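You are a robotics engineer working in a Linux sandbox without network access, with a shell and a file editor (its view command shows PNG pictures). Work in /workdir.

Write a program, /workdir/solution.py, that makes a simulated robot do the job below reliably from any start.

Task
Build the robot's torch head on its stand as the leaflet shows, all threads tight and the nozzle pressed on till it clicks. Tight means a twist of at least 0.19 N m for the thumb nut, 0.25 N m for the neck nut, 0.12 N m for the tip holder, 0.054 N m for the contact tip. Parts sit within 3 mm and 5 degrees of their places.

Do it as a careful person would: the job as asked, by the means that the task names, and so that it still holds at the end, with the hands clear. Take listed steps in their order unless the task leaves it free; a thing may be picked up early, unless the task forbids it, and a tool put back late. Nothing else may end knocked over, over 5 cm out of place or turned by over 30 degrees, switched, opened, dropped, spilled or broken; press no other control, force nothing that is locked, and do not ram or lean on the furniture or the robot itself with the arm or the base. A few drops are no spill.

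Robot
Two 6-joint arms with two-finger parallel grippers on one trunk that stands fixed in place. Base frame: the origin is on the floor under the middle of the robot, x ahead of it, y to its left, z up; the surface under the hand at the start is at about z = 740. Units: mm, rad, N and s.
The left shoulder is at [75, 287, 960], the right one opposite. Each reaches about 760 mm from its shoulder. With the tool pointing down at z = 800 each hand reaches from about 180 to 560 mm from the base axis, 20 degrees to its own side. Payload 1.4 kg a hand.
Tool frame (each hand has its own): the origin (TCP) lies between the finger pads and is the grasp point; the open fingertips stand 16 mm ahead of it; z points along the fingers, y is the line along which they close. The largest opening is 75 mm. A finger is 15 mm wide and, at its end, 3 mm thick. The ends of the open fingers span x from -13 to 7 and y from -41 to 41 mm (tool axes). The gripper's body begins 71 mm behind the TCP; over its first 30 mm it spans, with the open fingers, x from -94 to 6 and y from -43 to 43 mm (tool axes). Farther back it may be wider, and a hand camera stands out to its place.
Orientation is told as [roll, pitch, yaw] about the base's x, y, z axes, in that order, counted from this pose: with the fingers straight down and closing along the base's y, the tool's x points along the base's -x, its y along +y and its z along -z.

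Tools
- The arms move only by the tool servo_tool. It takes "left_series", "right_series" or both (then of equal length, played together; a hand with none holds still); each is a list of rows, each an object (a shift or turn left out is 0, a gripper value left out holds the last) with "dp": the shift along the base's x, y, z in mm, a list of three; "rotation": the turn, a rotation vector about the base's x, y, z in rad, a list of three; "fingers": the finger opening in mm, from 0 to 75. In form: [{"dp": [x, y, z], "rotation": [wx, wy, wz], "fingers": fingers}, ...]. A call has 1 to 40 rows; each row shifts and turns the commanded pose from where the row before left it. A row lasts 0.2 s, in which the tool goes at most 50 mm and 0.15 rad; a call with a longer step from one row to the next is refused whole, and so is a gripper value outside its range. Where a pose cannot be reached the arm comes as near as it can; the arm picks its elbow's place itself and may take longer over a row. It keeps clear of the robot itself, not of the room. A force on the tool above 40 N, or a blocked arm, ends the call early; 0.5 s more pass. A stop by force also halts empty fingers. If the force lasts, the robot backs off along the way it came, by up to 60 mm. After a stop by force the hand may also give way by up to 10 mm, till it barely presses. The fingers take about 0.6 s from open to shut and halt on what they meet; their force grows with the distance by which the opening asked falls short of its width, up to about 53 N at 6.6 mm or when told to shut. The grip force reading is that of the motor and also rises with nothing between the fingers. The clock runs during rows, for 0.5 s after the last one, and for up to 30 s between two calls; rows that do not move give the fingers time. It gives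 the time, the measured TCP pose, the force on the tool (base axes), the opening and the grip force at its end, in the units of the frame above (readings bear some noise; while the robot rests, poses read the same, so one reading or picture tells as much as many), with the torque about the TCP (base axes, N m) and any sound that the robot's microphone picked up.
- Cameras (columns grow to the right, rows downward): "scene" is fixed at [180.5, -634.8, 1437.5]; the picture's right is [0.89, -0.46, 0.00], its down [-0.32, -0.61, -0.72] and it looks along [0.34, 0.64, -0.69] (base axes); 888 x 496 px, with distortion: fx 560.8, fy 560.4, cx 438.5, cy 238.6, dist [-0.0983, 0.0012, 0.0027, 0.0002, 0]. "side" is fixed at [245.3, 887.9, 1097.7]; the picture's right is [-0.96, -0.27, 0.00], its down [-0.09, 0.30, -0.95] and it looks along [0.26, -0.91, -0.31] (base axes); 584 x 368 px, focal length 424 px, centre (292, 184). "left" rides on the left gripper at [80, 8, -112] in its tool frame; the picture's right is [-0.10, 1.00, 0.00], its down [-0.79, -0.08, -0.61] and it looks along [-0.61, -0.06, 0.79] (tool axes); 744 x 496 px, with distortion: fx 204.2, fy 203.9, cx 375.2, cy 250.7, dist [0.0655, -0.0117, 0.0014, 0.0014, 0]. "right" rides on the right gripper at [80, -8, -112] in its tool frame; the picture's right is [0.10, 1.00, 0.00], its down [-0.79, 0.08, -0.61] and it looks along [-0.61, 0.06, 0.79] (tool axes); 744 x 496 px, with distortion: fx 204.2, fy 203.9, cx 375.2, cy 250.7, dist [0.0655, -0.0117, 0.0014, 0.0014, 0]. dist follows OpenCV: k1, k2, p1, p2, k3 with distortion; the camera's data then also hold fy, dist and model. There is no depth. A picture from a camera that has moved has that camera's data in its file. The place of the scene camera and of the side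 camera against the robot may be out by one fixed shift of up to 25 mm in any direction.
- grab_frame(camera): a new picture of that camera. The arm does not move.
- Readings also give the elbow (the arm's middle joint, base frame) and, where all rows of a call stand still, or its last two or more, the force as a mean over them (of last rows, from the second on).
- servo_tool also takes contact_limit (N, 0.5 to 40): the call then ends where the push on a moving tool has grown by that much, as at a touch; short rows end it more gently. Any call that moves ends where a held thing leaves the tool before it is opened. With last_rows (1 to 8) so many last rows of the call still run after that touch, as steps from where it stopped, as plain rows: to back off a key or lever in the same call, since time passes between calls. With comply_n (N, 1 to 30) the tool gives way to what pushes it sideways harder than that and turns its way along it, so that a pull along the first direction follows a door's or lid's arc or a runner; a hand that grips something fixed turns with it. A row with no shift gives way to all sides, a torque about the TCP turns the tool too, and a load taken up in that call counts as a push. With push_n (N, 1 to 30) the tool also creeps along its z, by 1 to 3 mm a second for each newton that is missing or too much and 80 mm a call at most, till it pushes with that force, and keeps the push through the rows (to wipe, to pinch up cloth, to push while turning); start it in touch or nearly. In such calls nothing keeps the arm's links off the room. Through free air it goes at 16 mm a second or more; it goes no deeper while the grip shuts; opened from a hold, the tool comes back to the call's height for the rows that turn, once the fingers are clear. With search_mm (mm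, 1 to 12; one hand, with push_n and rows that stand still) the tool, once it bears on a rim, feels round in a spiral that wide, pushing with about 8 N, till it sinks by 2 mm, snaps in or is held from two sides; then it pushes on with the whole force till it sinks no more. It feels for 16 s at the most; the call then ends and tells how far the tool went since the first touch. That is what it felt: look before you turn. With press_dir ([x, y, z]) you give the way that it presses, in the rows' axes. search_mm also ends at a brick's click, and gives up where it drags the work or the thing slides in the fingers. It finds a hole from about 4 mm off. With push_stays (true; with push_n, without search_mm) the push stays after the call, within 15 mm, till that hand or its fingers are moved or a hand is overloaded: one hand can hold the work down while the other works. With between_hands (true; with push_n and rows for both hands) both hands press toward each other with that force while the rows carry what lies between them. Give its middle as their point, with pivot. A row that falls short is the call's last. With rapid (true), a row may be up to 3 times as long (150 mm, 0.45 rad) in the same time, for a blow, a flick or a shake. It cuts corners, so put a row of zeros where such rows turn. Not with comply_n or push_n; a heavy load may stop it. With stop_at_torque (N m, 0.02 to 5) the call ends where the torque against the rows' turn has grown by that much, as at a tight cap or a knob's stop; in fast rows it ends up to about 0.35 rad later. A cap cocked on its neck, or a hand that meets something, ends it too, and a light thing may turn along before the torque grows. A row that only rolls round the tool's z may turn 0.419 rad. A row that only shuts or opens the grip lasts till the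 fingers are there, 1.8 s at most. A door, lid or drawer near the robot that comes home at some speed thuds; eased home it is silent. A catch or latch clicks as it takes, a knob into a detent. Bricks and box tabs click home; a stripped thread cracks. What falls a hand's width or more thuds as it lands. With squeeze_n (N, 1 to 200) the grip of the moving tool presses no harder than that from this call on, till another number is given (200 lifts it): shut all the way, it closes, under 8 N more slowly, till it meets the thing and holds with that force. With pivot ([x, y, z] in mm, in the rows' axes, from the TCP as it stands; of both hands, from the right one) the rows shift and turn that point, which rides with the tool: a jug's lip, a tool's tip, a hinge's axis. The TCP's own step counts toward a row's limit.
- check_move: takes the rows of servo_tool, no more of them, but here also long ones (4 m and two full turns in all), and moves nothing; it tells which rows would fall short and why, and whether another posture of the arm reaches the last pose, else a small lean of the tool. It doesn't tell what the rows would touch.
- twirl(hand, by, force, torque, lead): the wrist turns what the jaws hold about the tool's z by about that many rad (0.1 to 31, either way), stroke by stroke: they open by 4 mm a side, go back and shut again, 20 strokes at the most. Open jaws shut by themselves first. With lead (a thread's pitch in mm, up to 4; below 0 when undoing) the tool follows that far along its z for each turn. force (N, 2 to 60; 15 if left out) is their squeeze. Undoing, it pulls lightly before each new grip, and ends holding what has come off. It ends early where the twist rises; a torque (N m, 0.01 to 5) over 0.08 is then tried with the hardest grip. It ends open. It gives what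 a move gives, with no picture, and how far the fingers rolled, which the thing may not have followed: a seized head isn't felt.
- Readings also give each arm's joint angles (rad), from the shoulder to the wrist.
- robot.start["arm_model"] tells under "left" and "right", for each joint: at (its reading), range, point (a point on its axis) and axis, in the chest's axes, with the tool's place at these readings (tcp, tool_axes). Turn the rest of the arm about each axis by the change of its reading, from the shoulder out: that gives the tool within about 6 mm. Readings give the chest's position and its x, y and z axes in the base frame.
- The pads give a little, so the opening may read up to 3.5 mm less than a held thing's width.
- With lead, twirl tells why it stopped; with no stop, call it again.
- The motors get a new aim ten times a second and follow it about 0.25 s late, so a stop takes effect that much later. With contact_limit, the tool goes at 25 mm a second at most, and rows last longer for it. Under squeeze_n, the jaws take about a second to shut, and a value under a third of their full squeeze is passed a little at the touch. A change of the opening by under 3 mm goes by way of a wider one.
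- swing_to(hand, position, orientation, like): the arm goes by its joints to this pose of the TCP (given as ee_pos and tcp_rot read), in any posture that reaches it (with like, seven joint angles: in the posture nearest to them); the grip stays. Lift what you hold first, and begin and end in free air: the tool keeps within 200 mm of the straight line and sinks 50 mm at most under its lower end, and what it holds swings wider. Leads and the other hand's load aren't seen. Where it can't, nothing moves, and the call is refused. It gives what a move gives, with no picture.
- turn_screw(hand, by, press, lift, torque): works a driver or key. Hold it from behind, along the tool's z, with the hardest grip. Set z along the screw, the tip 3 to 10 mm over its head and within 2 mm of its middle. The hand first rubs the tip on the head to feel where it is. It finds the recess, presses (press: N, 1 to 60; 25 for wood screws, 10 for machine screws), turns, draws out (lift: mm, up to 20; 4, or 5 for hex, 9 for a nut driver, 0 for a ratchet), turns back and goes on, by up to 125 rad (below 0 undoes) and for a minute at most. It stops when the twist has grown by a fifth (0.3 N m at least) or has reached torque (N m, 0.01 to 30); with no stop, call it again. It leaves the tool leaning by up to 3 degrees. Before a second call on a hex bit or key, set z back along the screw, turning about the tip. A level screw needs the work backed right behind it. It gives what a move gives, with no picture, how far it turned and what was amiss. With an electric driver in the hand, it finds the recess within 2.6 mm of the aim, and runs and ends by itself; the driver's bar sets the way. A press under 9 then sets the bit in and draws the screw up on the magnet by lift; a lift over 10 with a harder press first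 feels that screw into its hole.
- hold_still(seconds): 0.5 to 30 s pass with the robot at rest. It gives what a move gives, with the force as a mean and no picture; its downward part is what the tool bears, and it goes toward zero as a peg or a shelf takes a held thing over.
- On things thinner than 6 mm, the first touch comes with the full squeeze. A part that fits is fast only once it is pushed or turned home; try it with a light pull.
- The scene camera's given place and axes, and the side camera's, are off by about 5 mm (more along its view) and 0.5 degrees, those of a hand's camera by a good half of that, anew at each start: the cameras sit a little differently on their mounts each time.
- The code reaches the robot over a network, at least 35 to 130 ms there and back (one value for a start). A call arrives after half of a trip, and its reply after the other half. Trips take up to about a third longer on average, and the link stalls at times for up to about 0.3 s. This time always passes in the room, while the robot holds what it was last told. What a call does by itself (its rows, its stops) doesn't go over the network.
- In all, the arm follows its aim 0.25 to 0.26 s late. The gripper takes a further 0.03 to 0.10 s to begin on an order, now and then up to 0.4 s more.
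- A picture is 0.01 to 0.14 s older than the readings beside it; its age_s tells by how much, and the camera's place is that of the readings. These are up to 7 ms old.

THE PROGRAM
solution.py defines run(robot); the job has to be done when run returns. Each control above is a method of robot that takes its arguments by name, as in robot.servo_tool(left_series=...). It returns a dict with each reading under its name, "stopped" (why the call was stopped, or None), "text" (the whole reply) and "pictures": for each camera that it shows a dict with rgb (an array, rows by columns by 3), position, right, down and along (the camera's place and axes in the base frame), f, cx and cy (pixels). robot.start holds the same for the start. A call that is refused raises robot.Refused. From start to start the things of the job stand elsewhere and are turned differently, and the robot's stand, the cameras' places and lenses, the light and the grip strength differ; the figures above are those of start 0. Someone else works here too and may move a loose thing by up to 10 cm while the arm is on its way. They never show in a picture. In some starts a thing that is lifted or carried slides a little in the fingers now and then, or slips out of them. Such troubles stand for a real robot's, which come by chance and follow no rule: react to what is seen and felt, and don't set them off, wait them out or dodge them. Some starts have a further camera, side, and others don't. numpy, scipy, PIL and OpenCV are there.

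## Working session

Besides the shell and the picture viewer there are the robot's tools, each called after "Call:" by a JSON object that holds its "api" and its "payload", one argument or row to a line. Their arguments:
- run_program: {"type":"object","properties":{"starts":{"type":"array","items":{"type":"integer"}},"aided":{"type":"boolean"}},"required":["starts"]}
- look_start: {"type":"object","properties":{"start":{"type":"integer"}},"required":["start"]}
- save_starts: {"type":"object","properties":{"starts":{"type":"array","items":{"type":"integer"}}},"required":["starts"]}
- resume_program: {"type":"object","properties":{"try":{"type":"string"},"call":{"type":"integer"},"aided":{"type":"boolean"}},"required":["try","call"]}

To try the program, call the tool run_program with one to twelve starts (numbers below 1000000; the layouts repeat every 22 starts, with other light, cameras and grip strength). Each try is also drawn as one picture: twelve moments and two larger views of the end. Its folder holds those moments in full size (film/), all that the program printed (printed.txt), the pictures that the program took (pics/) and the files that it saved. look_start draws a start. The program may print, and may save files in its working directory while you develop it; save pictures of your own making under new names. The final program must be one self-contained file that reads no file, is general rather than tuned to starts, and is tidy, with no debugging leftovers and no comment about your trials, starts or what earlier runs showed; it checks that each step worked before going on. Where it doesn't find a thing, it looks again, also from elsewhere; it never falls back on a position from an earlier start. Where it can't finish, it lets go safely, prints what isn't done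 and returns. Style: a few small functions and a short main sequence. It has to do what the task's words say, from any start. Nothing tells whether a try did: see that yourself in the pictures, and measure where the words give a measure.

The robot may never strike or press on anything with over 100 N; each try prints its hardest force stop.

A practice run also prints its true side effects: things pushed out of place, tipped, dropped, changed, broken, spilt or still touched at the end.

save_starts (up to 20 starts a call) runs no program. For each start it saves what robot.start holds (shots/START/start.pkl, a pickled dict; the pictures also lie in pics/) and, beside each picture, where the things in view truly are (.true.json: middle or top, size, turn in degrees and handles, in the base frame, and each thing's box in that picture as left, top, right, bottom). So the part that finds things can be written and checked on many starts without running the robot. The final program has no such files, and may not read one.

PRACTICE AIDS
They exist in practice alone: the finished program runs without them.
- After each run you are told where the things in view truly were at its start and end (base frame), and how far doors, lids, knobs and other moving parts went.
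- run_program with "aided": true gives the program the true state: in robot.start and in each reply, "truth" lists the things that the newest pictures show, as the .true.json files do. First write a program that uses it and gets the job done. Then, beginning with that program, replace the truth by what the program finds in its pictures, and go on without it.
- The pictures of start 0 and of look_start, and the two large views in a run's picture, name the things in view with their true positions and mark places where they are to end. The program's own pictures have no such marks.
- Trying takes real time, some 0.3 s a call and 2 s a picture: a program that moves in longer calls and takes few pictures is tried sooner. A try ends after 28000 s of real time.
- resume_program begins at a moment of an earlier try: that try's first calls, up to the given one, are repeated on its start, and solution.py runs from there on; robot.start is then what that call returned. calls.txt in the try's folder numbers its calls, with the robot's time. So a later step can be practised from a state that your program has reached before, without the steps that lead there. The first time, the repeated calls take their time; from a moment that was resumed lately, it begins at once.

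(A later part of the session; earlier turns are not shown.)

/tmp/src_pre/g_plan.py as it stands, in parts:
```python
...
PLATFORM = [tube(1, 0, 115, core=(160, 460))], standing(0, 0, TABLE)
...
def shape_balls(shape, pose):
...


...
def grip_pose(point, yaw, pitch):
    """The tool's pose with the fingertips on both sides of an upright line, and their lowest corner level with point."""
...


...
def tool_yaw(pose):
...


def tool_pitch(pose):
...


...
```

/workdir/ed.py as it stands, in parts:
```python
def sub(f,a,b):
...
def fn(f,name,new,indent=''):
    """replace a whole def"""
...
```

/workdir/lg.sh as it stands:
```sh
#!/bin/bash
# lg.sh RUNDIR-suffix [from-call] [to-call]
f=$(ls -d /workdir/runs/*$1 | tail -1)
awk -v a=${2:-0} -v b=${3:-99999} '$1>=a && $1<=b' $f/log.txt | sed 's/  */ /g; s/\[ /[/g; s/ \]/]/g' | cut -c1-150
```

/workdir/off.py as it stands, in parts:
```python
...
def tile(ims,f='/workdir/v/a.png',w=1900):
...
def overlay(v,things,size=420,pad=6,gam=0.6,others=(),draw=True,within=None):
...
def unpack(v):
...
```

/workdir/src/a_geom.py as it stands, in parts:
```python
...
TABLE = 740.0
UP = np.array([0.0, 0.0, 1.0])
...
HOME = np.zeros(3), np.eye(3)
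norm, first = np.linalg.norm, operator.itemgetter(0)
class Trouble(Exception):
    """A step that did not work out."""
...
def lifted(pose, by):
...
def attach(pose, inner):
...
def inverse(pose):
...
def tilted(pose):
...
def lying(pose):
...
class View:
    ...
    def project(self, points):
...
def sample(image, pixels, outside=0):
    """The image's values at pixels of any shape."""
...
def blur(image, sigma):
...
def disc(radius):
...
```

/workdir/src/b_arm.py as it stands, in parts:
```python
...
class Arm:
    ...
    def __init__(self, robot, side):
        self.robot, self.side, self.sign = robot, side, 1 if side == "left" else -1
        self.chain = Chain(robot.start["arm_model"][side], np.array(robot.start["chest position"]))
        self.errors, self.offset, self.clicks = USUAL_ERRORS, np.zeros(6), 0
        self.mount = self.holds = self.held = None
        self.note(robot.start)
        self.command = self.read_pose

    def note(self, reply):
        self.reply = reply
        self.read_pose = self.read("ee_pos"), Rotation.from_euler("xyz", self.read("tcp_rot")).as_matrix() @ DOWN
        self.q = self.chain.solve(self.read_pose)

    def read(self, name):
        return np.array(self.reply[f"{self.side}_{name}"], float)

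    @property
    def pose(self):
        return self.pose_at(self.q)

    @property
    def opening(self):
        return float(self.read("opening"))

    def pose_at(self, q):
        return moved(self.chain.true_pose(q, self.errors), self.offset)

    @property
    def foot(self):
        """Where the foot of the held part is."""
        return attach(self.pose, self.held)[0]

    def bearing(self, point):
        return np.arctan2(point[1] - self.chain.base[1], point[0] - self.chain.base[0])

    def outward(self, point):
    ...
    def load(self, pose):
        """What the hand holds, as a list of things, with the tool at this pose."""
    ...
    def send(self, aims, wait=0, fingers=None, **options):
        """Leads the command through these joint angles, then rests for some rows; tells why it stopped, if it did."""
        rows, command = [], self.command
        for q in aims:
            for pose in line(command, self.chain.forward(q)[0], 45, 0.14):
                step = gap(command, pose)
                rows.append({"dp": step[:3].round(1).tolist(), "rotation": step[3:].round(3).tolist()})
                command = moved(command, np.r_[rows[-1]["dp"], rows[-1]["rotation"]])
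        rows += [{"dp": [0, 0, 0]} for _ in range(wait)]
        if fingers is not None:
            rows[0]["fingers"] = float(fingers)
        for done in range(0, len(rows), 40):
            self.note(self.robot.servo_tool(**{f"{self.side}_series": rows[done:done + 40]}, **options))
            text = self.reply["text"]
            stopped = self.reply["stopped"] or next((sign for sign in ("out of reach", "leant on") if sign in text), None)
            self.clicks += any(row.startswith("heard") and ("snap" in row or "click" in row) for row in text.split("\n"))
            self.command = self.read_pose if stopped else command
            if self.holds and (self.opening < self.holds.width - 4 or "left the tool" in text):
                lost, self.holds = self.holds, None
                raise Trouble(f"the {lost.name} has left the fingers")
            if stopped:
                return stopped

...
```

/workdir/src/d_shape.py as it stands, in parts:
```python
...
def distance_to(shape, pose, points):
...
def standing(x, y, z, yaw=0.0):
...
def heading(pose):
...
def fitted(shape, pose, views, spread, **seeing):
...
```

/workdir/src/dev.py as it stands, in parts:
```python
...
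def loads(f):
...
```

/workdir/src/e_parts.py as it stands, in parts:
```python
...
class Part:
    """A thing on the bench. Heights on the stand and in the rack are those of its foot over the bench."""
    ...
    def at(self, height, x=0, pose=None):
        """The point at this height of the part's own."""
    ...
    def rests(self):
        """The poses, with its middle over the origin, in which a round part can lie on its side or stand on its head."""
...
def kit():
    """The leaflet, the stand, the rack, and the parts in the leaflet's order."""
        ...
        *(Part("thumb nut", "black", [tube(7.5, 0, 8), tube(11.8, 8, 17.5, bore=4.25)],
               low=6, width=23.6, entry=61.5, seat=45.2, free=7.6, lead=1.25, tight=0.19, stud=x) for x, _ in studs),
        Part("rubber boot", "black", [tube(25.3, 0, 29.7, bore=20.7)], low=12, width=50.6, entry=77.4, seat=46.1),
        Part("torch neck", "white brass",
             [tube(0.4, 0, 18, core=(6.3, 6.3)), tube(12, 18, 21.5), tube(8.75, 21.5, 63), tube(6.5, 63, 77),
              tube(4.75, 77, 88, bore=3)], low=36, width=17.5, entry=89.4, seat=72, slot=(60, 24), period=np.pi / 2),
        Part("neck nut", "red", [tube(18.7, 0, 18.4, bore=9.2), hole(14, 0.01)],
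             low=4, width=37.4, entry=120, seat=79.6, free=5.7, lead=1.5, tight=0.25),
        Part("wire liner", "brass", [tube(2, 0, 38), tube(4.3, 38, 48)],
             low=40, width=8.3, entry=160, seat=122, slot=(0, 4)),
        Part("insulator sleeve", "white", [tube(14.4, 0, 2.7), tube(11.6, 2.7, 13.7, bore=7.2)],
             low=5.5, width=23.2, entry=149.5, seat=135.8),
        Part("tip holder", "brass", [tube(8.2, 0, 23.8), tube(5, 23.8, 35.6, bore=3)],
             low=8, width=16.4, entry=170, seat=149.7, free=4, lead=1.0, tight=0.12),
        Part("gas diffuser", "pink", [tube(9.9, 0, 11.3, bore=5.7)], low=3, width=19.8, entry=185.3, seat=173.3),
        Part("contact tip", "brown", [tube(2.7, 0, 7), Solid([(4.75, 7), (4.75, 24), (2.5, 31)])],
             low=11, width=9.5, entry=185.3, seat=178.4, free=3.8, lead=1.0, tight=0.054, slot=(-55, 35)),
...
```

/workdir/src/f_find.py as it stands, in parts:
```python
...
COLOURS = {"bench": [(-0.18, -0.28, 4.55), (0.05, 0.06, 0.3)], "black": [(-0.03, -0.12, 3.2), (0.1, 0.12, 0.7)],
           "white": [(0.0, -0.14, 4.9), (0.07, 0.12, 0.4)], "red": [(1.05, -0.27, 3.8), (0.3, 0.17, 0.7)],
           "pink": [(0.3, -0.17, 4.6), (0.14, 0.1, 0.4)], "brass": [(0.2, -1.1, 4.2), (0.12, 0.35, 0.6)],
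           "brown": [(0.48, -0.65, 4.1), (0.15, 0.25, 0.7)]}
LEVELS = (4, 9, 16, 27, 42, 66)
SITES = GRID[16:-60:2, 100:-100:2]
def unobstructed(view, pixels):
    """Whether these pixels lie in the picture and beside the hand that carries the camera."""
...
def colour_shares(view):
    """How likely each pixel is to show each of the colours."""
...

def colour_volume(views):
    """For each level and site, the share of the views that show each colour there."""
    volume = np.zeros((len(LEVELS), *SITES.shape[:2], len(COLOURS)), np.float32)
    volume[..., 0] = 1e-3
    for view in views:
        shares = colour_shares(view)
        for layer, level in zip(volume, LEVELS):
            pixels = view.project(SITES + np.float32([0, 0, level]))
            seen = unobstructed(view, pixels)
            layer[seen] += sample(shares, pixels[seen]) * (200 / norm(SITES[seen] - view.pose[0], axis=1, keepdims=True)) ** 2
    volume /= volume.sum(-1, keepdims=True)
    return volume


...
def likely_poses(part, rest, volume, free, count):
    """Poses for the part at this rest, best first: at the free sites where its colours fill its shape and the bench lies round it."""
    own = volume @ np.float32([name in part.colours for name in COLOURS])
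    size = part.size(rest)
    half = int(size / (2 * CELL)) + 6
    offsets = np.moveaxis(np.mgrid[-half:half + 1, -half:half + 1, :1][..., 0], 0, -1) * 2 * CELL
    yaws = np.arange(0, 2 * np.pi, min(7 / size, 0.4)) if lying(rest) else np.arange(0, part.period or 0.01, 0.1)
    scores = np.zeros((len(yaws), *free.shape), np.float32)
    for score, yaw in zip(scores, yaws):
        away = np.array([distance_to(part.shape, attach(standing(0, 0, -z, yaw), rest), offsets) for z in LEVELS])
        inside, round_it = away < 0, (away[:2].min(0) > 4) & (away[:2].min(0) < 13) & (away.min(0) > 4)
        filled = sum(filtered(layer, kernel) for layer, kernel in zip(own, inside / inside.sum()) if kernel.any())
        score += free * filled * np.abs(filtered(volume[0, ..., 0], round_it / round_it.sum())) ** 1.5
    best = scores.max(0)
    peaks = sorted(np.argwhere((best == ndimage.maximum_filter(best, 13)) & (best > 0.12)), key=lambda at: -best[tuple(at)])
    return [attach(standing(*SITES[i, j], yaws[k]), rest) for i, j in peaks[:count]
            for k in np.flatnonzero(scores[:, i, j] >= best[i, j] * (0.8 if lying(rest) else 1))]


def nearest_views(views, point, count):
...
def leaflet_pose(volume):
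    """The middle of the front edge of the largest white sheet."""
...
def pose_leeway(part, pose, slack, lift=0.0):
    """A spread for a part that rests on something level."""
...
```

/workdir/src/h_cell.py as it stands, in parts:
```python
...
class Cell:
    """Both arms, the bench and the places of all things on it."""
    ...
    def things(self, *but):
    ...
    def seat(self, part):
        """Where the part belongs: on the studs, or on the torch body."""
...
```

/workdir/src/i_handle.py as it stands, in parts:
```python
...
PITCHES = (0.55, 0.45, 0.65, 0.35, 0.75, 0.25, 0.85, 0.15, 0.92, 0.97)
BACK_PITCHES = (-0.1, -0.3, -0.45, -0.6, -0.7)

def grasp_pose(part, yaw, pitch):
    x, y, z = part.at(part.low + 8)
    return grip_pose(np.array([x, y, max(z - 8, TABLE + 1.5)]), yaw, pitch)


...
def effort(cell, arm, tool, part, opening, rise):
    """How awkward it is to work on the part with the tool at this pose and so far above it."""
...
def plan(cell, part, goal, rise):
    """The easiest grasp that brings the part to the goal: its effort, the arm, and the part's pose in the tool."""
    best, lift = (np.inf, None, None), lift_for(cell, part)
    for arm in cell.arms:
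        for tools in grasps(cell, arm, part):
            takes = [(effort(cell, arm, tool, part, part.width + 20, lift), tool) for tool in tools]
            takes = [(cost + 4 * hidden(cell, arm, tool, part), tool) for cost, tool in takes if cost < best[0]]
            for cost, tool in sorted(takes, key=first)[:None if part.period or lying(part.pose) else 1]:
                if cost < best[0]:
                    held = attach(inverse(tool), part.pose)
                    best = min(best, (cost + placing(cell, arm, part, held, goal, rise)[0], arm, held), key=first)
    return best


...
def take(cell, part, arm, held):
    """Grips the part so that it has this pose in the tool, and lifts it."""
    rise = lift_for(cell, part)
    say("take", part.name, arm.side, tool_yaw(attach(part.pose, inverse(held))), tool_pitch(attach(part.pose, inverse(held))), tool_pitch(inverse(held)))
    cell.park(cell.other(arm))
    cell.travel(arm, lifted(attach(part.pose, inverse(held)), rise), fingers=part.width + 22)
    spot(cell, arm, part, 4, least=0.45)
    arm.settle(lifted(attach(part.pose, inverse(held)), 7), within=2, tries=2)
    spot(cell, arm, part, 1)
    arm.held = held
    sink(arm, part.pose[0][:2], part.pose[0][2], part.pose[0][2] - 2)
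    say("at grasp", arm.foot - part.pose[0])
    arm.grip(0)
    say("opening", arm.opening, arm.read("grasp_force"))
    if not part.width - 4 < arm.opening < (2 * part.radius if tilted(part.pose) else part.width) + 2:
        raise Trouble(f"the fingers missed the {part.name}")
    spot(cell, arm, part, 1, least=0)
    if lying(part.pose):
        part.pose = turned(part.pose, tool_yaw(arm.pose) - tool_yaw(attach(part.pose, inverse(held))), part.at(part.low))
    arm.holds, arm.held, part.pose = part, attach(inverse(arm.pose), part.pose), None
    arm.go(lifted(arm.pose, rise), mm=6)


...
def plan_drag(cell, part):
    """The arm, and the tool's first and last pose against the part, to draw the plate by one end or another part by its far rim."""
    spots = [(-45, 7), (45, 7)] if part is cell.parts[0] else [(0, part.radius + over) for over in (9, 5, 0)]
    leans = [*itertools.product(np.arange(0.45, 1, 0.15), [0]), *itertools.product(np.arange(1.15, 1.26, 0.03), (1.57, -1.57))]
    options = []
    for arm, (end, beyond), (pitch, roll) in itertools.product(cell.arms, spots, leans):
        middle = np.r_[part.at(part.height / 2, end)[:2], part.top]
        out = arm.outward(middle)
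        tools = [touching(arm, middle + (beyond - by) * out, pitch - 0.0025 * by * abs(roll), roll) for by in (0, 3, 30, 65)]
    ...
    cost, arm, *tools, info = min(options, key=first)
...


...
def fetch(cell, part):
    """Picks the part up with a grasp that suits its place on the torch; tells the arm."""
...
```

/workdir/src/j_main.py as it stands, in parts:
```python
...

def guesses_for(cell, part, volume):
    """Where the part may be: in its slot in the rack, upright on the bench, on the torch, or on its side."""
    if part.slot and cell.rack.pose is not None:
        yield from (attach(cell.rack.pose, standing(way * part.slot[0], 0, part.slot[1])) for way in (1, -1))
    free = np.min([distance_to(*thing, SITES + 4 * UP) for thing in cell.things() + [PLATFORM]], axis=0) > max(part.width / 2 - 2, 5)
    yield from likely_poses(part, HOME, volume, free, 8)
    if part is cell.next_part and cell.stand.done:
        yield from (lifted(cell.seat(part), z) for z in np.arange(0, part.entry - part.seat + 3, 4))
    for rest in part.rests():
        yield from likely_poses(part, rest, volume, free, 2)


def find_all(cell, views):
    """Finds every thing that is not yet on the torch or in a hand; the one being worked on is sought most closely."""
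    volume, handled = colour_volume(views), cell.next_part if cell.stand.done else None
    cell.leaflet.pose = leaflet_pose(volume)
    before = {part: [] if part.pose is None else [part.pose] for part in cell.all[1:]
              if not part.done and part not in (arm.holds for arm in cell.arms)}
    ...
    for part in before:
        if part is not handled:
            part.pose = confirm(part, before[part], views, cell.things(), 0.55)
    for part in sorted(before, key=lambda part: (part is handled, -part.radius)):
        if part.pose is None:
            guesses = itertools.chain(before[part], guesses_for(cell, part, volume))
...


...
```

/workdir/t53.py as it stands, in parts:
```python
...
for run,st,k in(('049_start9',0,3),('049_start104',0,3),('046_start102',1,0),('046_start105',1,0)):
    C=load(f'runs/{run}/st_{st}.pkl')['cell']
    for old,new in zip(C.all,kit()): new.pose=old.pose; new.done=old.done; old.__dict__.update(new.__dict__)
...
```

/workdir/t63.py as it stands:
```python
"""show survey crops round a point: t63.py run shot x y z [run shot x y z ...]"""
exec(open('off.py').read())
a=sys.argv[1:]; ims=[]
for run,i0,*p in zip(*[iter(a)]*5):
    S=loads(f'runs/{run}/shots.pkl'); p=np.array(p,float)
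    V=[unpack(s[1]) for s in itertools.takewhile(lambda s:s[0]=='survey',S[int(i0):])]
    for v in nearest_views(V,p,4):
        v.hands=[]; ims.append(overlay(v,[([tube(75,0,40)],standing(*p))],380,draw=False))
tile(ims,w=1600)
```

```bash
cd /workdir; for s in 1 2; do echo == $s; ./lg.sh 053_start$s | awk '/PART wire/{p=1} p' | grep "PART\|DROPP\|confirm wire\|confirm contact\|TROUBLE\|plan\|nearer\|survey\|take\|opening\|rests\|spot\|drag" | awk '/PART/{w=$4} {if($3!="confirm" || $4==w) print}' | cut -c1-130; done | head -150
```

```text
== 1
 512 1024 PART wire liner
 512 1025 plan 3.6
 512 1025 take wire liner left -0.63 0.75 0.75
 518 1036 #175 spot 0.63 [-0.04 1.2 0.] [0. 0. 0.] [(0.74,)]
 520 1037 #176 spot 0.54 [0.58 0.6 0.] [0. 0. 0.] [(0.67,)]
 525 1039 opening 7.4 54.8
 526 1040 #177 spot 0.53 [-0.01 -0.24 0.] [0. 0. 0.] [(0.67,)]
 528 1044 DROPPING wire liner [567.4 -58.3 914.74]
 529 1045 TROUBLE test drop
 575 1109 #178 survey 0 [0. 0. 0.] [0. 0. 0.] [(0.92,), (0.92,)]
 575 1117 confirm wire liner None None None 0.48
 575 1117 TROUBLE the wire liner is not to be seen
 623 1195 #197 survey 0 [0. 0. 0.] [0. 0. 0.] [(0.92,), (0.92,)]
 623 1205 confirm wire liner [489.52 137.03 859.06] 1.56 0.0 0.49
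 623 1205 plan 3.42
 623 1205 take wire liner left 0.14 0.55 0.55
 629 1219 #216 spot 0.43 [-7.98 4.59 0.] [0. 0. 0.] [(0.81,)]
 629 1219 TROUBLE the wire liner is not where it was
 675 1292 #217 survey 0 [0. 0. 0.] [0. 0. 0.] [(0.93,), (0.92,)]
 675 1301 confirm wire liner [488.98 136.58 856.9] 1.56 0.0 0.52
 675 1301 plan 3.8
 675 1301 take wire liner right 1.29 0.85 0.85
 678 1308 #236 spot 0.43 [-0.02 -9.05 0.] [0. 0. 0.] [(0.61,)]
 678 1308 TROUBLE the wire liner is not where it was
 726 1384 #237 survey 0 [0. 0. 0.] [0. 0. 0.] [(0.92,), (0.92,)]
 726 1393 confirm wire liner [488.09 139.82 855.12] 1.56 0.0 0.6
 732 1405 #256 spot 0.63 [1.32 3.93 -0.95] [0. 0. 0.] [(0.88,)]
 738 1409 #257 spot 0.46 [-0.37 -0.46 -1.34] [0. 0. 0.] [(0.88,)]
 738 1409 TROUBLE the wire liner is not where it was
 784 1479 #258 survey 0 [0. 0. 0.] [0. 0. 0.] [(0.92,), (0.93,)]
 784 1488 confirm wire liner None None None 0.48
 784 1488 TROUBLE the wire liner is not to be seen
 786 1493 PART tip holder
 786 1493 plan 3.25
 786 1493 take tip holder right 1.21 0.85 0.85
 790 1498 #277 spot 0.71 [0.21 0.3 0.] [0. 0. 0.] [(0.75,)]
 792 1500 #278 spot 0.76 [-0.14 0.44 0.] [0. 0. 0.] [(0.44,)]
 795 1502 opening 15.8 54.8
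 796 1502 #279 spot 0.71 [1.78 -0.64 0.] [0. 0. 0.] [(0.3,)]
 798 1505 DROPPING tip holder [606.37 -186.04 854.93]
 799 1506 TROUBLE test drop
 846 1574 #280 survey 0 [0. 0. 0.] [0. 0. 0.] [(0.92,), (0.92,)]
 846 1585 plan 4.11
 846 1585 take tip holder right 1.21 0.85 0.85
 849 1591 #299 spot 0.72 [0.14 -0.11 0.] [0. 0. 0.] [(0.76,)]
 851 1593 #300 spot 0.76 [0.29 0.52 0.] [0. 0. 0.] [(0.34,)]
 855 1595 opening 16.0 54.9
 856 1596 #301 spot 0.72 [-1.22 0.91 0.] [0. 0. 0.] [(0.37,)]
 1059 1808 TROUBLE the tip holder does not go on
 1124 1908 #382 survey 0 [0. 0. 0.] [0. 0. 0.] [(0.92,), (0.93,)]
 1124 1919 plan 2.2
 1124 1919 take tip holder left -0.63 0.65 0.65
 1130 1931 #401 spot 0.69 [0.55 -0.88 0.] [0. 0. 0.] [(0.7,)]
 1132 1932 #402 spot 0.67 [-0.16 -0.14 0.] [0. 0. 0.] [(0.59,)]
 1136 1934 opening 16.0 55.1
 1137 1935 #403 spot 0.62 [0.69 -0.37 0.] [0. 0. 0.] [(0.57,)]
 1246 2084 #444 spot 0.6 [0. 0. 1.71] [0. 0. 0.] [(0.86,)]
 1328 2238 #457 spot 0.68 [0.05 -0.44 0.58] [0. 0. 0.] [(0.86,)]
 1328 2238 rests tip holder [0.05 -0.44 0.17 0. 0. -1.78]
 1328 2238 PART contact tip
 1328 2238 plan 3.15
 1328 2238 take contact tip right 0.33 0.85 0.85
 1334 2251 #458 spot 0.69 [-0.27 -0.25 0.] [0. 0. 0.] [(0.88,)]
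 1337 2253 #459 spot 0.64 [0.2 -0.53 0.] [0. 0. 0.] [(0.77,)]
 1340 2254 opening 8.5 54.5
 1341 2255 #460 spot 0.56 [0.38 -0.56 0.] [0. 0. 0.] [(0.78,)]
 1343 2259 DROPPING contact tip [574.3 -64.82 944.71]
 1344 2259 TROUBLE test drop
 1393 2339 #461 survey 0 [0. 0. 0.] [0. 0. 0.] [(0.92,), (0.93,)]
 1393 2350 confirm contact tip [547.27 1.98 744.75] 2.19 1.57 0.49
 1393 2351 plan inf
 1393 2355 nearer inf None
 1393 2355 drag left inf 0.45 13.75
 1393 2355 TROUBLE the contact tip is out of reach
 1441 2431 #480 survey 0 [0. 0. 0.] [0. 0. 0.] [(0.92,), (0.93,)]
 1441 2442 confirm contact tip [547.76 4.19 744.75] 2.06 1.57 0.49
 1441 2442 plan inf
 1441 2448 nearer inf None
 1441 2448 drag left inf 0.45 13.75
 1441 2448 TROUBLE the contact tip is out of reach
 1489 2522 #499 survey 0 [0. 0. 0.] [0. 0. 0.] [(0.92,), (0.93,)]
 1489 2534 confirm contact tip [547.9 5.17 744.75] 1.79 1.57 0.59
 1489 2534 plan inf
 1489 2539 nearer inf None
 1489 2540 drag left inf 0.45 13.75
 1489 2540 TROUBLE the contact tip is out of reach
 1534 2609 #518 survey 0 [0. 0. 0.] [0. 0. 0.] [(0.93,), (0.92,)]
 1534 2621 confirm contact tip [547.68 2.52 744.75] 2.19 1.57 0.53
 1534 2621 plan inf
 1534 2626 nearer inf None
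 1534 2627 drag left inf 0.45 13.75
 1534 2627 TROUBLE the contact tip is out of reach
 1579 2697 #536 survey 0 [0. 0. 0.] [0. 0. 0.] [(0.93,), (0.93,)]
 1579 2709 confirm contact tip [547.91 4.4 744.75] 2.07 1.57 0.54
 1579 2709 plan inf
 1579 2714 nearer inf None
 1579 2714 drag left inf 0.45 13.75
 1579 2714 TROUBLE the contact tip is out of reach
 1581 2722 PART gas nozzle
 1581 2723 plan 1.58
 1581 2723 take gas nozzle left -0.16 0.65 0.65
 1585 2730 #554 spot 0.65 [0.03 -0.34 0.] [0. 0. 0.] [(0.74,)]
 1587 2732 #555 spot 0.61 [0.15 0.77 0.] [0. 0. 0.] [(0.69,)]
 1591 2734 opening 28.2 54.6
 1592 2735 #556 spot 0.61 [0.75 0.47 0.] [0. 0. 0.] [(0.68,)]
 1594 2738 DROPPING gas nozzle [427.53 140.49 876.89]
 1595 2739 TROUBLE test drop
 1642 2811 #557 survey 0 [0. 0. 0.] [0. 0. 0.] [(0.92,), (0.92,)]
 1642 2828 plan 5.48
 1642 2828 take gas nozzle right 2.82 -0.6 0.97
 1647 2841 #576 spot 0.67 [-0.18 -0.19 0.] [0. -0. -0.1] [(0.84,)]
 1649 2843 #577 spot 0.67 [0.02 0.05 0.] [-0. -0. 0.1] [(0.82,)]
 1653 2845 opening 28.0 55.4
 1654 2846 #578 spot 0.66 [-0.97 -3.31 0.] [0. -0. 1.] [(0.83,)]
 1745 2978 #603 spot 0.62 [-1.02 -3.22 -1.62] [0. 0. 0.] [(0.86,)]
 1761 2992 #604 spot 0.71 [-0.17 -0.96 -1.95] [0. 0. 0.] [(0.87,)]
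 1761 2992 rests gas nozzle [-0.17 -0.96 -1.95 0. 0. 0.91]
== 2
 400 818 PART wire liner
 400 819 plan 3.41
 400 819 take wire liner right 0.26 0.65 0.65
 406 831 #131 spot 0.63 [0.09 -0.33 0.] [0. 0. 0.] [(0.85,)]
 408 833 #132 spot 0.55 [-0.25 -0.21 0.] [0. 0. 0.] [(0.76,)]
 412 834 opening 7.7 55.8
 413 835 #133 spot 0.57 [0.4 0.4 0.] [0. 0. 0.] [(0.76,)]
 415 838 DROPPING wire liner [573.53 -165.09 873.71]
 416 839 TROUBLE test drop
 461 904 #134 survey 0 [0. 0. 0.] [0. 0. 0.] [(0.92,), (0.9,)]
 461 912 confirm wire liner None None None 0.48
 461 912 TROUBLE the wire liner is not to be seen
 506 976 #152 survey 0 [0. 0. 0.] [0. 0. 0.] [(0.91,), (0.91,)]
 506 985 confirm wire liner None None None 0.48
 506 985 TROUBLE the wire liner is not to be seen
 551 1046 #170 survey 0 [0. 0. 0.] [0. 0. 0.] [(0.91,), (0.9,)]
 551 1054 confirm wire liner None None None 0.48
 551 1054 TROUBLE the wire liner is not to be seen
 596 1119 #188 survey 0 [0. 0. 0.] [0. 0. 0.] [(0.92,), (0.9,)]
 596 1128 confirm wire liner None None None 0.48
 596 1128 TROUBLE the wire liner is not to be seen
 641 1200 #206 survey 0 [0. 0. 0.] [0. 0. 0.] [(0.92,), (0.9,)]
 641 1208 confirm wire liner [489.83 51.94 866.88] -1.57 0.0 0.48
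 641 1208 plan 2.58
 641 1208 take wire liner left -0.77 0.65 0.65
 647 1221 #224 spot 0.5 [-9.43 1.82 0.] [0. 0. 0.] [(0.82,)]
 650 1224 #225 spot 0.41 [1.03 0.3 0.] [0. 0. 0.] [(0.82,)]
 654 1225 opening 0.0 42.2
 654 1225 TROUBLE the fingers missed the wire liner
 656 1231 PART tip holder
 656 1232 plan 2.09
```

```bash
cd /workdir; sed -i 's/V=\[unpack(s\[1\]) for s in itertools.takewhile(lambda s:s\[0\]==.survey.,S\[int(i0):\])\]/V=[unpack(s[1]) for s in S[int(i0):int(i0)+18]]/; s/tube(75,0,40)/tube(float(os.environ.get("R",75)),0,40)/' t63.py; R=110 python3 t63.py 053_start1 178 567 -58 740 053_start2 134 573 -165 740 053_start1 461 560 -20 740
```

```text
(no output)
```

View /workdir/v/a.png

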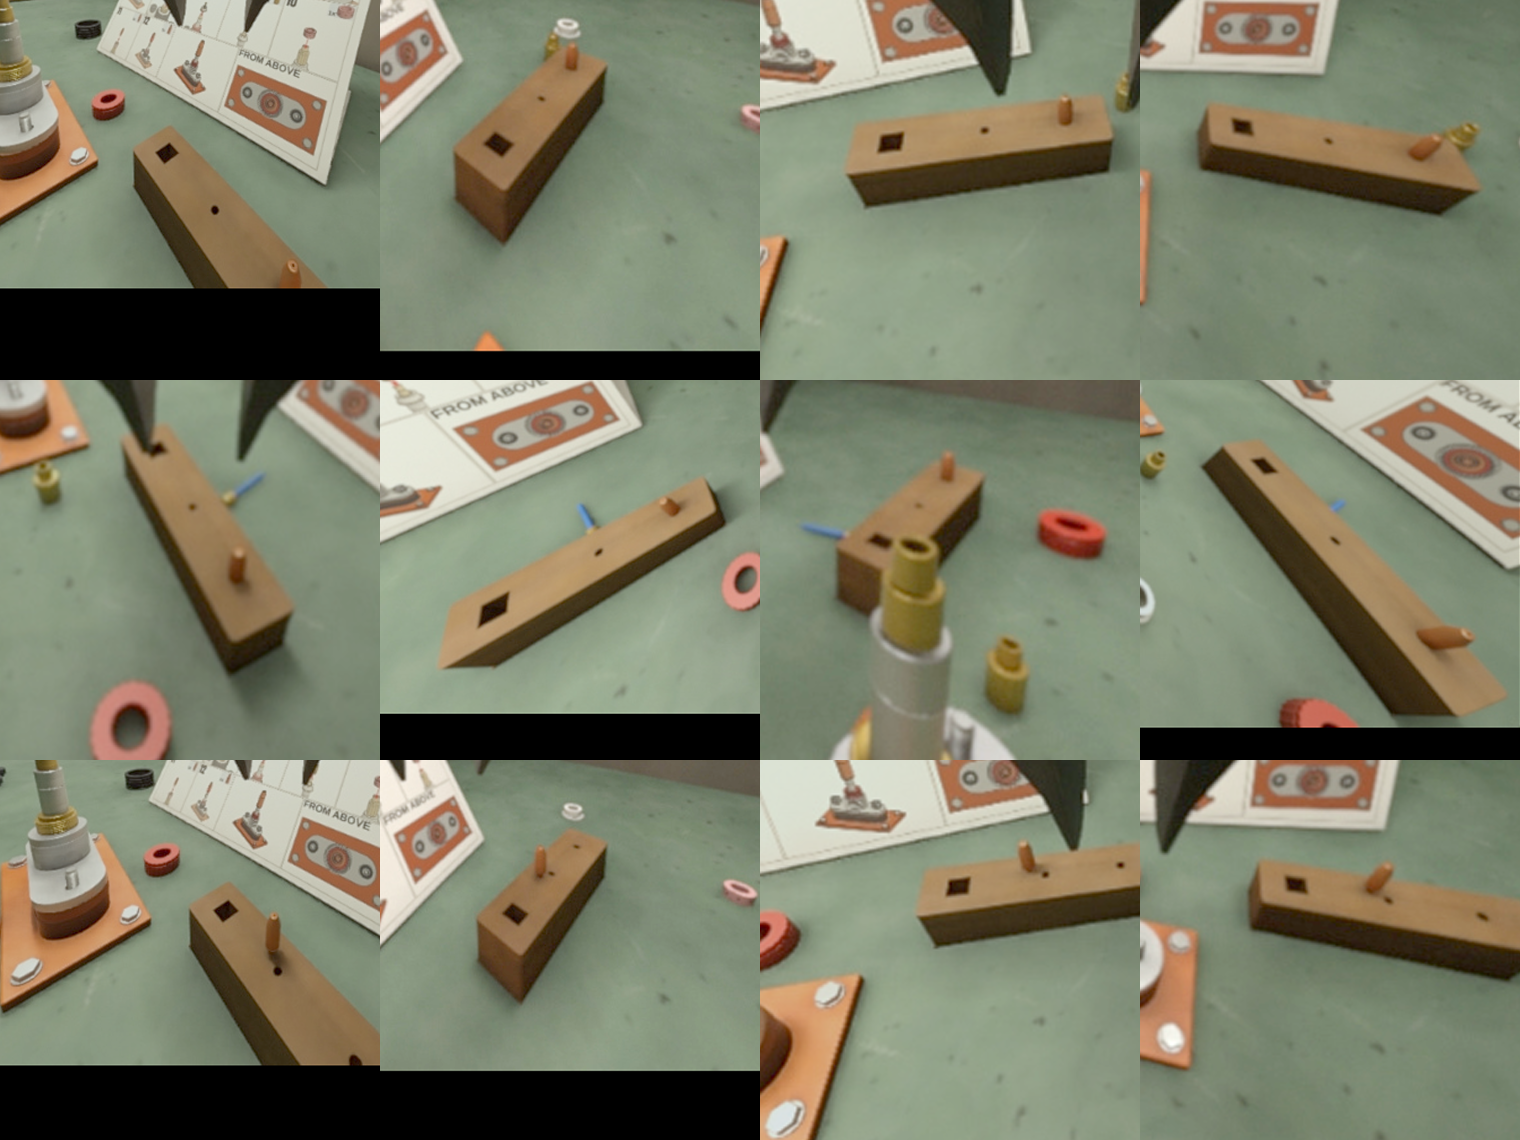

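```bash
cd /workdir; cp -r src src_old5; cat > t64.py <<'E'
exec(open('off.py').read())
S=loads('runs/053_start2/shots.pkl'); V=[unpack(s[1]) for s in S[134:152]]; P=[]
for v in V:
    l=np.log(blur(v.rgb,0.6)+4); h=np.dstack([l[...,0]-l[...,1],l[...,2]-l[...,1],l[...,1]]); m=(h[...,1]>0.1)&(h[...,0]<-0.25)&(h[...,2]>3.6)
    if m.sum()>5: print(m.sum(),h[m].mean(0),h[m].std(0),np.argwhere(m).mean(0)); P.append(h[m])
P=np.vstack(P); print(P.mean(0),P.std(0),np.percentile(P,[5,50,95],axis=0))
E
python3 t64.py; grep -h "liner" runs/053_start1/printed.txt | head; ls runs/053_start1/film; tail -5 runs/053_start1/calls.txt
```

```text
104 [-0.3   0.18  4.3 ] [0.02 0.04 0.16] [190.83  19.63]
8 [-0.3   0.15  4.46] [0.02 0.03 0.06] [319.5 278. ]
62 [-0.39  0.27  4.44] [0.06 0.09 0.15] [221.53 221.71]
61 [-0.35  0.25  4.44] [0.04 0.07 0.15] [183.69 322.7 ]
76 [-0.34  0.19  4.33] [0.04 0.06 0.27] [159.05 607.92]
113 [-0.48  0.33  4.58] [0.1  0.11 0.2 ] [152.89 561.1 ]
46 [-0.41  0.29  4.57] [0.08 0.09 0.04] [156.37 127.87]
23 [-0.34  0.18  4.6 ] [0.03 0.04 0.03] [240.   380.78]
251 [-0.46  0.33  4.44] [0.09 0.1  0.08] [ 48.47 272.86]
37 [-0.33  0.19  4.41] [0.04 0.05 0.12] [213.62 351.32]
[-0.4   0.27  4.44] [0.1  0.11 0.18] [[-0.58  0.12  4.14]
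 [-0.37  0.25  4.46]
 [-0.28  0.44  4.73]]
wire liner: test drop
wire liner: the wire liner is not to be seen
wire liner: the wire liner is not where it was
wire liner: the wire liner is not where it was
wire liner: the wire liner is not where it was
wire liner: the wire liner is not to be seen
[(' plate', True), ('h body', True), ('h neck', True), (' liner', False), ('holder', True), ('ct tip', False), ('nozzle', True)]
00_0s.png
01_88s.png
02_176s.png
03_352s.png
04_746s.png
05_1024s.png
06_1406s.png
07_1736s.png
08_2369s.png
09_3246s.png
10_3600s.png
11_4124s.png
1757 4117.8 s servo_tool
1758 4119.0 s servo_tool
1759 4120.3 s servo_tool
1760 4124.3 s servo_tool
1761 4124.3 s grab_frame
```

```bash
cd /workdir; python3 - <<'E'
exec(open('ed.py').read())
sub('f_find.py','''           "brown": [(0.48, -0.65, 4.1), (0.15, 0.25, 0.7)]}
LEVELS = (4, 9, 16, 27, 42, 66)''','''           "brown": [(0.48, -0.65, 4.1), (0.15, 0.25, 0.7)], "blue": [(-0.36, 0.2, 4.45), (0.12, 0.2, 0.35)]}
LEVELS = (4, 9, 16, 27, 45, 56, 68)''')
sub('e_parts.py','Part("wire liner", "brass",','Part("wire liner", "brass blue",')
fn('f_find.py','colour_volume','''
def unexplained(view, known):
    """The picture's colour shares, less those that the known things account for."""
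    shares = colour_shares(view)
    for part in known:
        mask = np.zeros(shares.shape[:2], np.uint8)
        for solid in part.shape:
            pixels = view.project(shape_balls([solid], part.pose)[:, :3])
            if (ahead := pixels[:, 0] > -1e4).any():
                cv2.fillConvexPoly(mask, cv2.convexHull(np.int32(pixels[ahead].round())), 1)
        shares[cv2.dilate(mask, disc(2)) > 0] *= ~part.palette
    return shares


def colour_volume(views, known):
    """For each level and site, the share of the views that show each colour there."""
    volume = np.zeros((len(LEVELS), *SITES.shape[:2], len(COLOURS)), np.float32)
    volume[..., 0] = 0.1
    for view in views:
        shares = unexplained(view, known)
        for layer, level in zip(volume, LEVELS):
            pixels = view.project(SITES + np.float32([0, 0, level]))
            seen = unobstructed(view, pixels)
            layer[seen] += sample(shares, pixels[seen]) * (200 / norm(SITES[seen] - view.pose[0], axis=1, keepdims=True)) ** 2
    volume /= volume.sum(-1, keepdims=True)
    return volume
''')
sub('f_find.py','own = volume @ np.float32([name in part.colours for name in COLOURS])','own = volume @ np.float32(part.palette)')
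sub('f_find.py','(away[:2].min(0) > 4) & (away[:2].min(0) < 13) & (away.min(0) > 4)','np.abs(away.min(0) - 8.5) < 4.5')
sub('e_parts.py','''    @property
    def top(self):
        return shape_balls(*self.thing)[:, 2].max()
''','''    @property
    def top(self):
        return shape_balls(*self.thing)[:, 2].max()

    @property
    def bottom(self):
        return shape_balls(*self.thing)[:, 2].min()

    @property
    def palette(self):
        return np.array([name in self.colours for name in COLOURS])
''')
fn('j_main.py','guesses_for','''
def guesses_for(cell, part, volume):
    """Where the part may be: in its slot in the rack, on the bench or on the rack in any way that it rests, or on the torch."""
    floors = [(0, None)]
    if cell.rack.pose is not None:
        floors.append((cell.rack.height, cell.rack))
        yield from (attach(cell.rack.pose, standing(way * part.slot[0], 0, part.slot[1])) for way in (1, -1) if part.slot)
    for floor, support in floors:
        spare = np.min([distance_to(*thing, SITES + (floor + 4) * UP) for thing in cell.things(support) + [PLATFORM]], axis=0)
        free = (spare > max(part.width / 2 - 2, 5)) & (support is None or distance_to(*support.thing, SITES + 9 * UP) < 0)
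        for rest in [HOME, *part.rests()]:
            yield from likely_poses(part, lifted(rest, floor), volume, free, 2 if support or tilted(rest) else 8)
    if part is cell.next_part and cell.stand.done:
        yield from (lifted(cell.seat(part), z) for z in np.arange(0, part.entry - part.seat + 3, 4))
''')
sub('j_main.py','''    volume, handled = colour_volume(views), cell.next_part if cell.stand.done else None
    cell.leaflet.pose = leaflet_pose(volume)
''','''    handled = cell.next_part if cell.stand.done else None
''')
sub('j_main.py','''    for part in sorted(before, key=lambda part: (part is handled, -part.radius)):
''','''    volume = colour_volume(views, [part for part in cell.all[1:] if part.pose is not None])
    cell.leaflet.pose = leaflet_pose(volume)
    for part in sorted(before, key=lambda part: (part is handled, -part.radius)):
''')
sub('j_main.py','''        if part is not handled:
            part.pose = confirm''','''        if part is not handled and before[part]:
            part.pose = confirm''')
# holds anywhere
fn('i_handle.py','grasp_pose','''
def grasp_pose(part, yaw, pitch, along=0.0):
    x, y, z = part.at(part.low + 8 + along)
    return grip_pose(np.array([x, y, max(z - 8, part.bottom + 1.5)]), yaw, pitch)
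''')
fn('i_handle.py','grasps','''
def grasps(cell, arm, part, anywhere):
    """Poses of the tool for taking the part, in groups of one pitch; at its usual hold, or anywhere along it."""
    holds = [0]
    if lying(part.pose):
        yaws = np.arctan2(*part.pose[1][1::-1, 2]) + np.array([0, np.pi])
        holds += [along for along in (-24, 24) if anywhere and -4 < part.low + along < part.height - 14]
    elif part is cell.parts[0]:
        yaws = heading(part.pose) + np.array([0, np.pi])
    else:
        yaws = arm.bearing(part.pose[0]) + np.arange(-1.5, 1.6, 0.25)
    return [[grasp_pose(part, yaw, pitch, along) for yaw in yaws]
            for along in holds for pitch in PITCHES + BACK_PITCHES * int(tilted(part.pose))]


def opening_for(part):
    return part.width + (12 if lying(part.pose) else 21)
''')
sub('i_handle.py','for tools in grasps(cell, arm, part):','for tools in grasps(cell, arm, part, lying(goal)):')
sub('i_handle.py','effort(cell, arm, tool, part, part.width + 20, lift)','effort(cell, arm, tool, part, opening_for(part), lift)')
sub('i_handle.py','fingers=part.width + 22)','fingers=opening_for(part))')
sub('i_handle.py','''    if not part.width - 4 < arm.opening < (2 * part.radius if tilted(part.pose) else part.width) + 2:
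''','''    least, most = (2, 2 * part.radius) if tilted(part.pose) else (part.width - 4, part.width)
    if not least < arm.opening < most + 2:
''')
sub('i_handle.py','''tool_yaw(attach(part.pose, inverse(held))), part.at(part.low))
    arm.holds, arm.held, part.pose = part, attach(inverse(arm.pose), part.pose), None
''','''tool_yaw(attach(part.pose, inverse(held))), arm.pose[0])
    arm.holds, arm.held, arm.width, part.pose = part, attach(inverse(arm.pose), part.pose), arm.opening, None
''')
sub('b_arm.py','self.mount = self.holds = self.held = None','self.mount = self.holds = self.held = self.width = None')
sub('b_arm.py','self.opening < self.holds.width - 4 or','self.opening < max(self.width - 4, 1) or')
sub('i_handle.py','''[(0, part.radius + over) for over in (9, 5, 0)]
''','''[(0, part.radius + over) for over in (9, 5, 0)]
    spots += [(0, 2)] * int(lying(part.pose))
''')
E
cat > t65.py <<'E'
"""offline finder+planner test on drop runs: t65.py run state partname shot..."""
exec(open('off.py').read())
def say(*a): print('  ',*[round(float(x),2) if isinstance(x,(float,np.floating)) else x for x in a]) if a[0] in('drag','nearer') or a[1]==WANT else None
ims=[]
def take(cell,part,arm,held): print('   take',arm.side,inverse(held)[0].round(),round(tool_pitch(attach(part.pose,inverse(held))),2)); raise Trouble('ok')
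def drag(cell,part): plan_drag(cell,part); raise Trouble('ok')
for job in sys.argv[1:]:
  run,st,WANT,*shots=job.split(','); WANT=WANT.replace('_',' ')
  S=loads(f'runs/{run}/shots.pkl'); C=load(f'runs/{run}/st_{st}.pkl')['cell']; C.daring=0
  for old,new in zip(C.all,kit()): new.pose=old.pose; new.done=old.done; old.__dict__.update(new.__dict__)
  part=next(p for p in C.parts if p.name==WANT and not p.done); Cell.next_part=property(lambda c:part)
  for i0 in map(int,shots):
    V=[unpack(s[1]) for s in itertools.takewhile(lambda s:s[0]=='survey',S[i0:i0+18])]; part.pose=None
    t=time.time(); print(run,'survey',i0,len(V))
    find_all(C,V); print(' -> missing',[p.name for p in C.all if p.pose is None],round(time.time()-t),flush=True)
    if part.pose:
        ims+=[overlay(v,[part.thing],230,pad=15) for v in nearest_views(V,part.pose[0],2)]
        t=time.time()
        try: fetch(C,part)
        except Trouble as e: print('  ',e,round(time.time()-t))
tile(ims,f=os.environ.get('O','/workdir/v/a.png'),w=1400)
E
ls runs/053_start1 runs/053_start2 | grep st_; (python3 t65.py 053_start0,2,torch_neck,53 053_start3,2,torch_neck,45 053_start5,2,torch_neck,45,63 > o1.txt 2>&1 & O=v/b.png python3 t65.py 053_start1,6,wire_liner,178,197 053_start2,6,wire_liner,134,152 053_start1,10,contact_tip,461 > o2.txt 2>&1; wait); cat o1.txt o2.txt | cut -c1-200
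```

```text
st_0.pkl
st_1.pkl
st_10.pkl
st_12.pkl
st_13.pkl
st_2.pkl
st_6.pkl
st_8.pkl
st_0.pkl
st_1.pkl
st_10.pkl
st_12.pkl
st_13.pkl
st_2.pkl
st_6.pkl
st_8.pkl
053_start0 survey 53 18
   confirm torch neck [675.66 -59.44 753.64] 0.42 1.65 0.67
 -> missing [] 43
   nearer inf None
   drag right 51.66 1.15 21.0
   ok 7
053_start3 survey 45 18
   confirm torch neck [ 556.94 -139.81  782.61] 0.11 0.0 0.6
 -> missing [] 56
   take right [-7. -3. 53.] 0.65
   ok 1
053_start5 survey 45 18
   confirm torch neck [586.15 -10.98 753.64] 2.82 1.65 0.65
 -> missing [] 46
   nearer inf None
   drag right 90.69 0.75 12.0
   ok 10
053_start5 survey 63 1
   confirm torch neck [ 706.88 -200.59  740.  ] 1.0 0.0 0.49
 -> missing ['thumb nut', 'thumb nut', 'rubber boot', 'neck nut', 'insulator sleeve', 'tip holder', 'gas nozzle'] 36
   take right [-7.  5. 52.] 0.85
   ok 0
053_start1 survey 178 18
   confirm wire liner None None None 0.48
 -> missing ['wire liner'] 18
053_start1 survey 197 18
   confirm wire liner [486.96 142.48 869.43] 1.56 0.0 0.48
 -> missing [] 16
   take left [ 2.  6. 57.] 0.55
   ok 1
053_start2 survey 134 18
   confirm wire liner [ 666.73 -130.76  742.  ] -1.31 1.51 0.54
 -> missing [] 15
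   nearer 8.65 [260.   233.96 742.  ]
   take right [ 0. 15. 32.] 0.55
   ok 17
053_start2 survey 152 18
   confirm wire liner [ 666.32 -130.88  742.  ] -1.3 1.51 0.54
 -> missing [] 18
   nearer 8.65 [260.   233.96 742.  ]
   take right [ 0. 15. 32.] 0.55
   ok 17
053_start1 survey 461 18
   confirm contact tip [582.98 146.07 744.75] -1.03 1.57 0.56
 -> missing ['wire liner'] 23
   nearer inf None
   drag left inf 0.45 13.75
   the contact tip is out of reach 11
```

View /workdir/v/b.png

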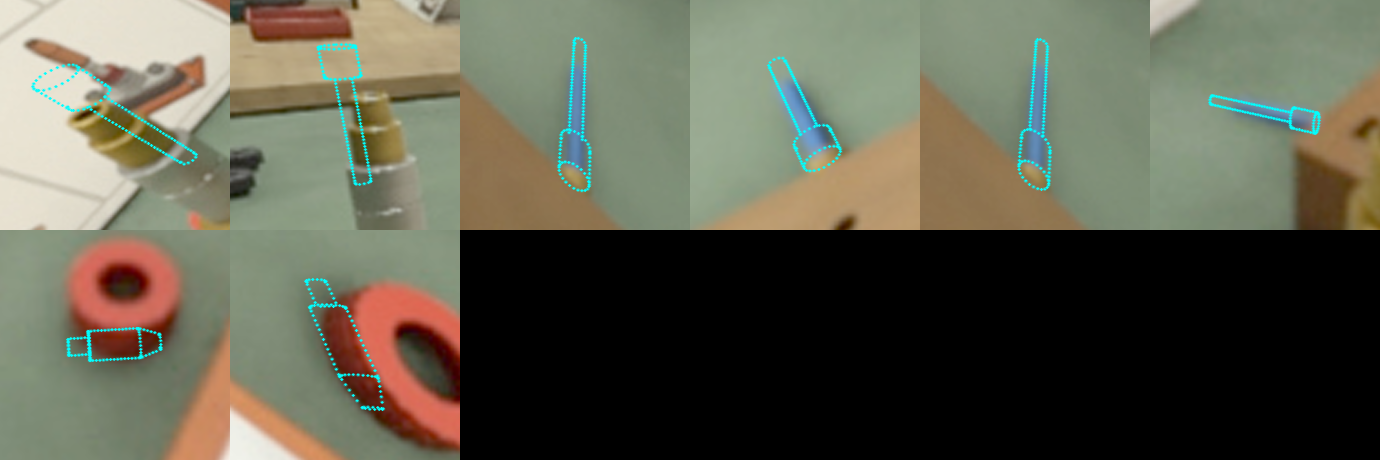

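```bash
cd /workdir; cat > t66.py <<'E'
exec(open('off.py').read())
def say(*a): pass
run,st,WANT,i0=sys.argv[1].split(','); WANT=WANT.replace('_',' '); i0=int(i0)
S=loads(f'runs/{run}/shots.pkl'); C=load(f'runs/{run}/st_{st}.pkl')['cell']; C.daring=0
for old,new in zip(C.all,kit()): new.pose=old.pose; new.done=old.done; old.__dict__.update(new.__dict__)
part=next(p for p in C.parts if p.name==WANT and not p.done); Cell.next_part=property(lambda c:part); part.pose=None
V=[unpack(s[1]) for s in itertools.takewhile(lambda s:s[0]=='survey',S[i0:i0+18])]
vol=colour_volume(V,[p for p in C.all[1:] if p.pose is not None])
pal=np.array([[60,90,60],[0,0,0],[255,255,255],[255,0,0],[255,150,200],[230,220,0],[160,80,0],[0,100,255]])
tile([(vol[k]@pal)[::-1,::-1] for k in(0,1,5,6)],w=1100); im=cv2.imread('v/a.png'); cv2.imwrite('v/a.png',cv2.resize(im,None,fx=1.8,fy=1.8))
for g in guesses_for(C,part,vol):
    if near:=nearest_views(V,g[0],5):
        pose,score=fitted(part.shape,g,near,pose_leeway(part,g,2.5,1.5*(g[0][2]>TABLE+25)),others=C.things()); print(g[0].round(),round(np.arccos(g[1][2,2].clip(-1,1)),1),pose[0].round(),round(score,2),end=' | ')
E
python3 t66.py 053_start1,10,contact_tip,461 | cut -c1-2500
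```

```text
[ 567. -128.  775.] 0.0 [ 568. -131.  777.] 0.28 | [569. -18. 775.] 0.0 [568. -12. 774.] 0.33 | [572. 163. 745.] 1.6 [571. 156. 745.] 0.39 | [566. 162. 745.] 1.6 [569. 153. 745.] 0.39 | [561. 158. 745.] 1.6 [562. 150. 745.] 0.46 | [562. 136. 745.] 1.6 [558. 128. 745.] 0.52 | [567. 133. 745.] 1.6 [566. 122. 745.] 0.32 | [573. 132. 745.] 1.6 [574. 124. 745.] 0.36 | [586. 155. 745.] 1.6 [583. 146. 745.] 0.55 | [582. 160. 745.] 1.6 [580. 149. 745.] 0.48 | [577. 162. 745.] 1.6 [576. 151. 745.] 0.47 | [578. 116. 745.] 1.6 [579. 127. 745.] 0.45 | [572.  85. 745.] 1.6 [574.  96. 745.] 0.51 | [578.  85. 745.] 1.6 [580.  96. 745.] 0.45 | [584.  86. 745.] 1.6 [583.  98. 745.] 0.5 | [582. 115. 745.] 1.6 [582. 124. 745.] 0.44 | [492. 144. 918.] 0.0 [492. 145. 918.] 0.38 | [492. 144. 922.] 0.0 [491. 147. 923.] 0.37 | [492. 144. 926.] 0.0 [490. 145. 923.] 0.36 | 
```

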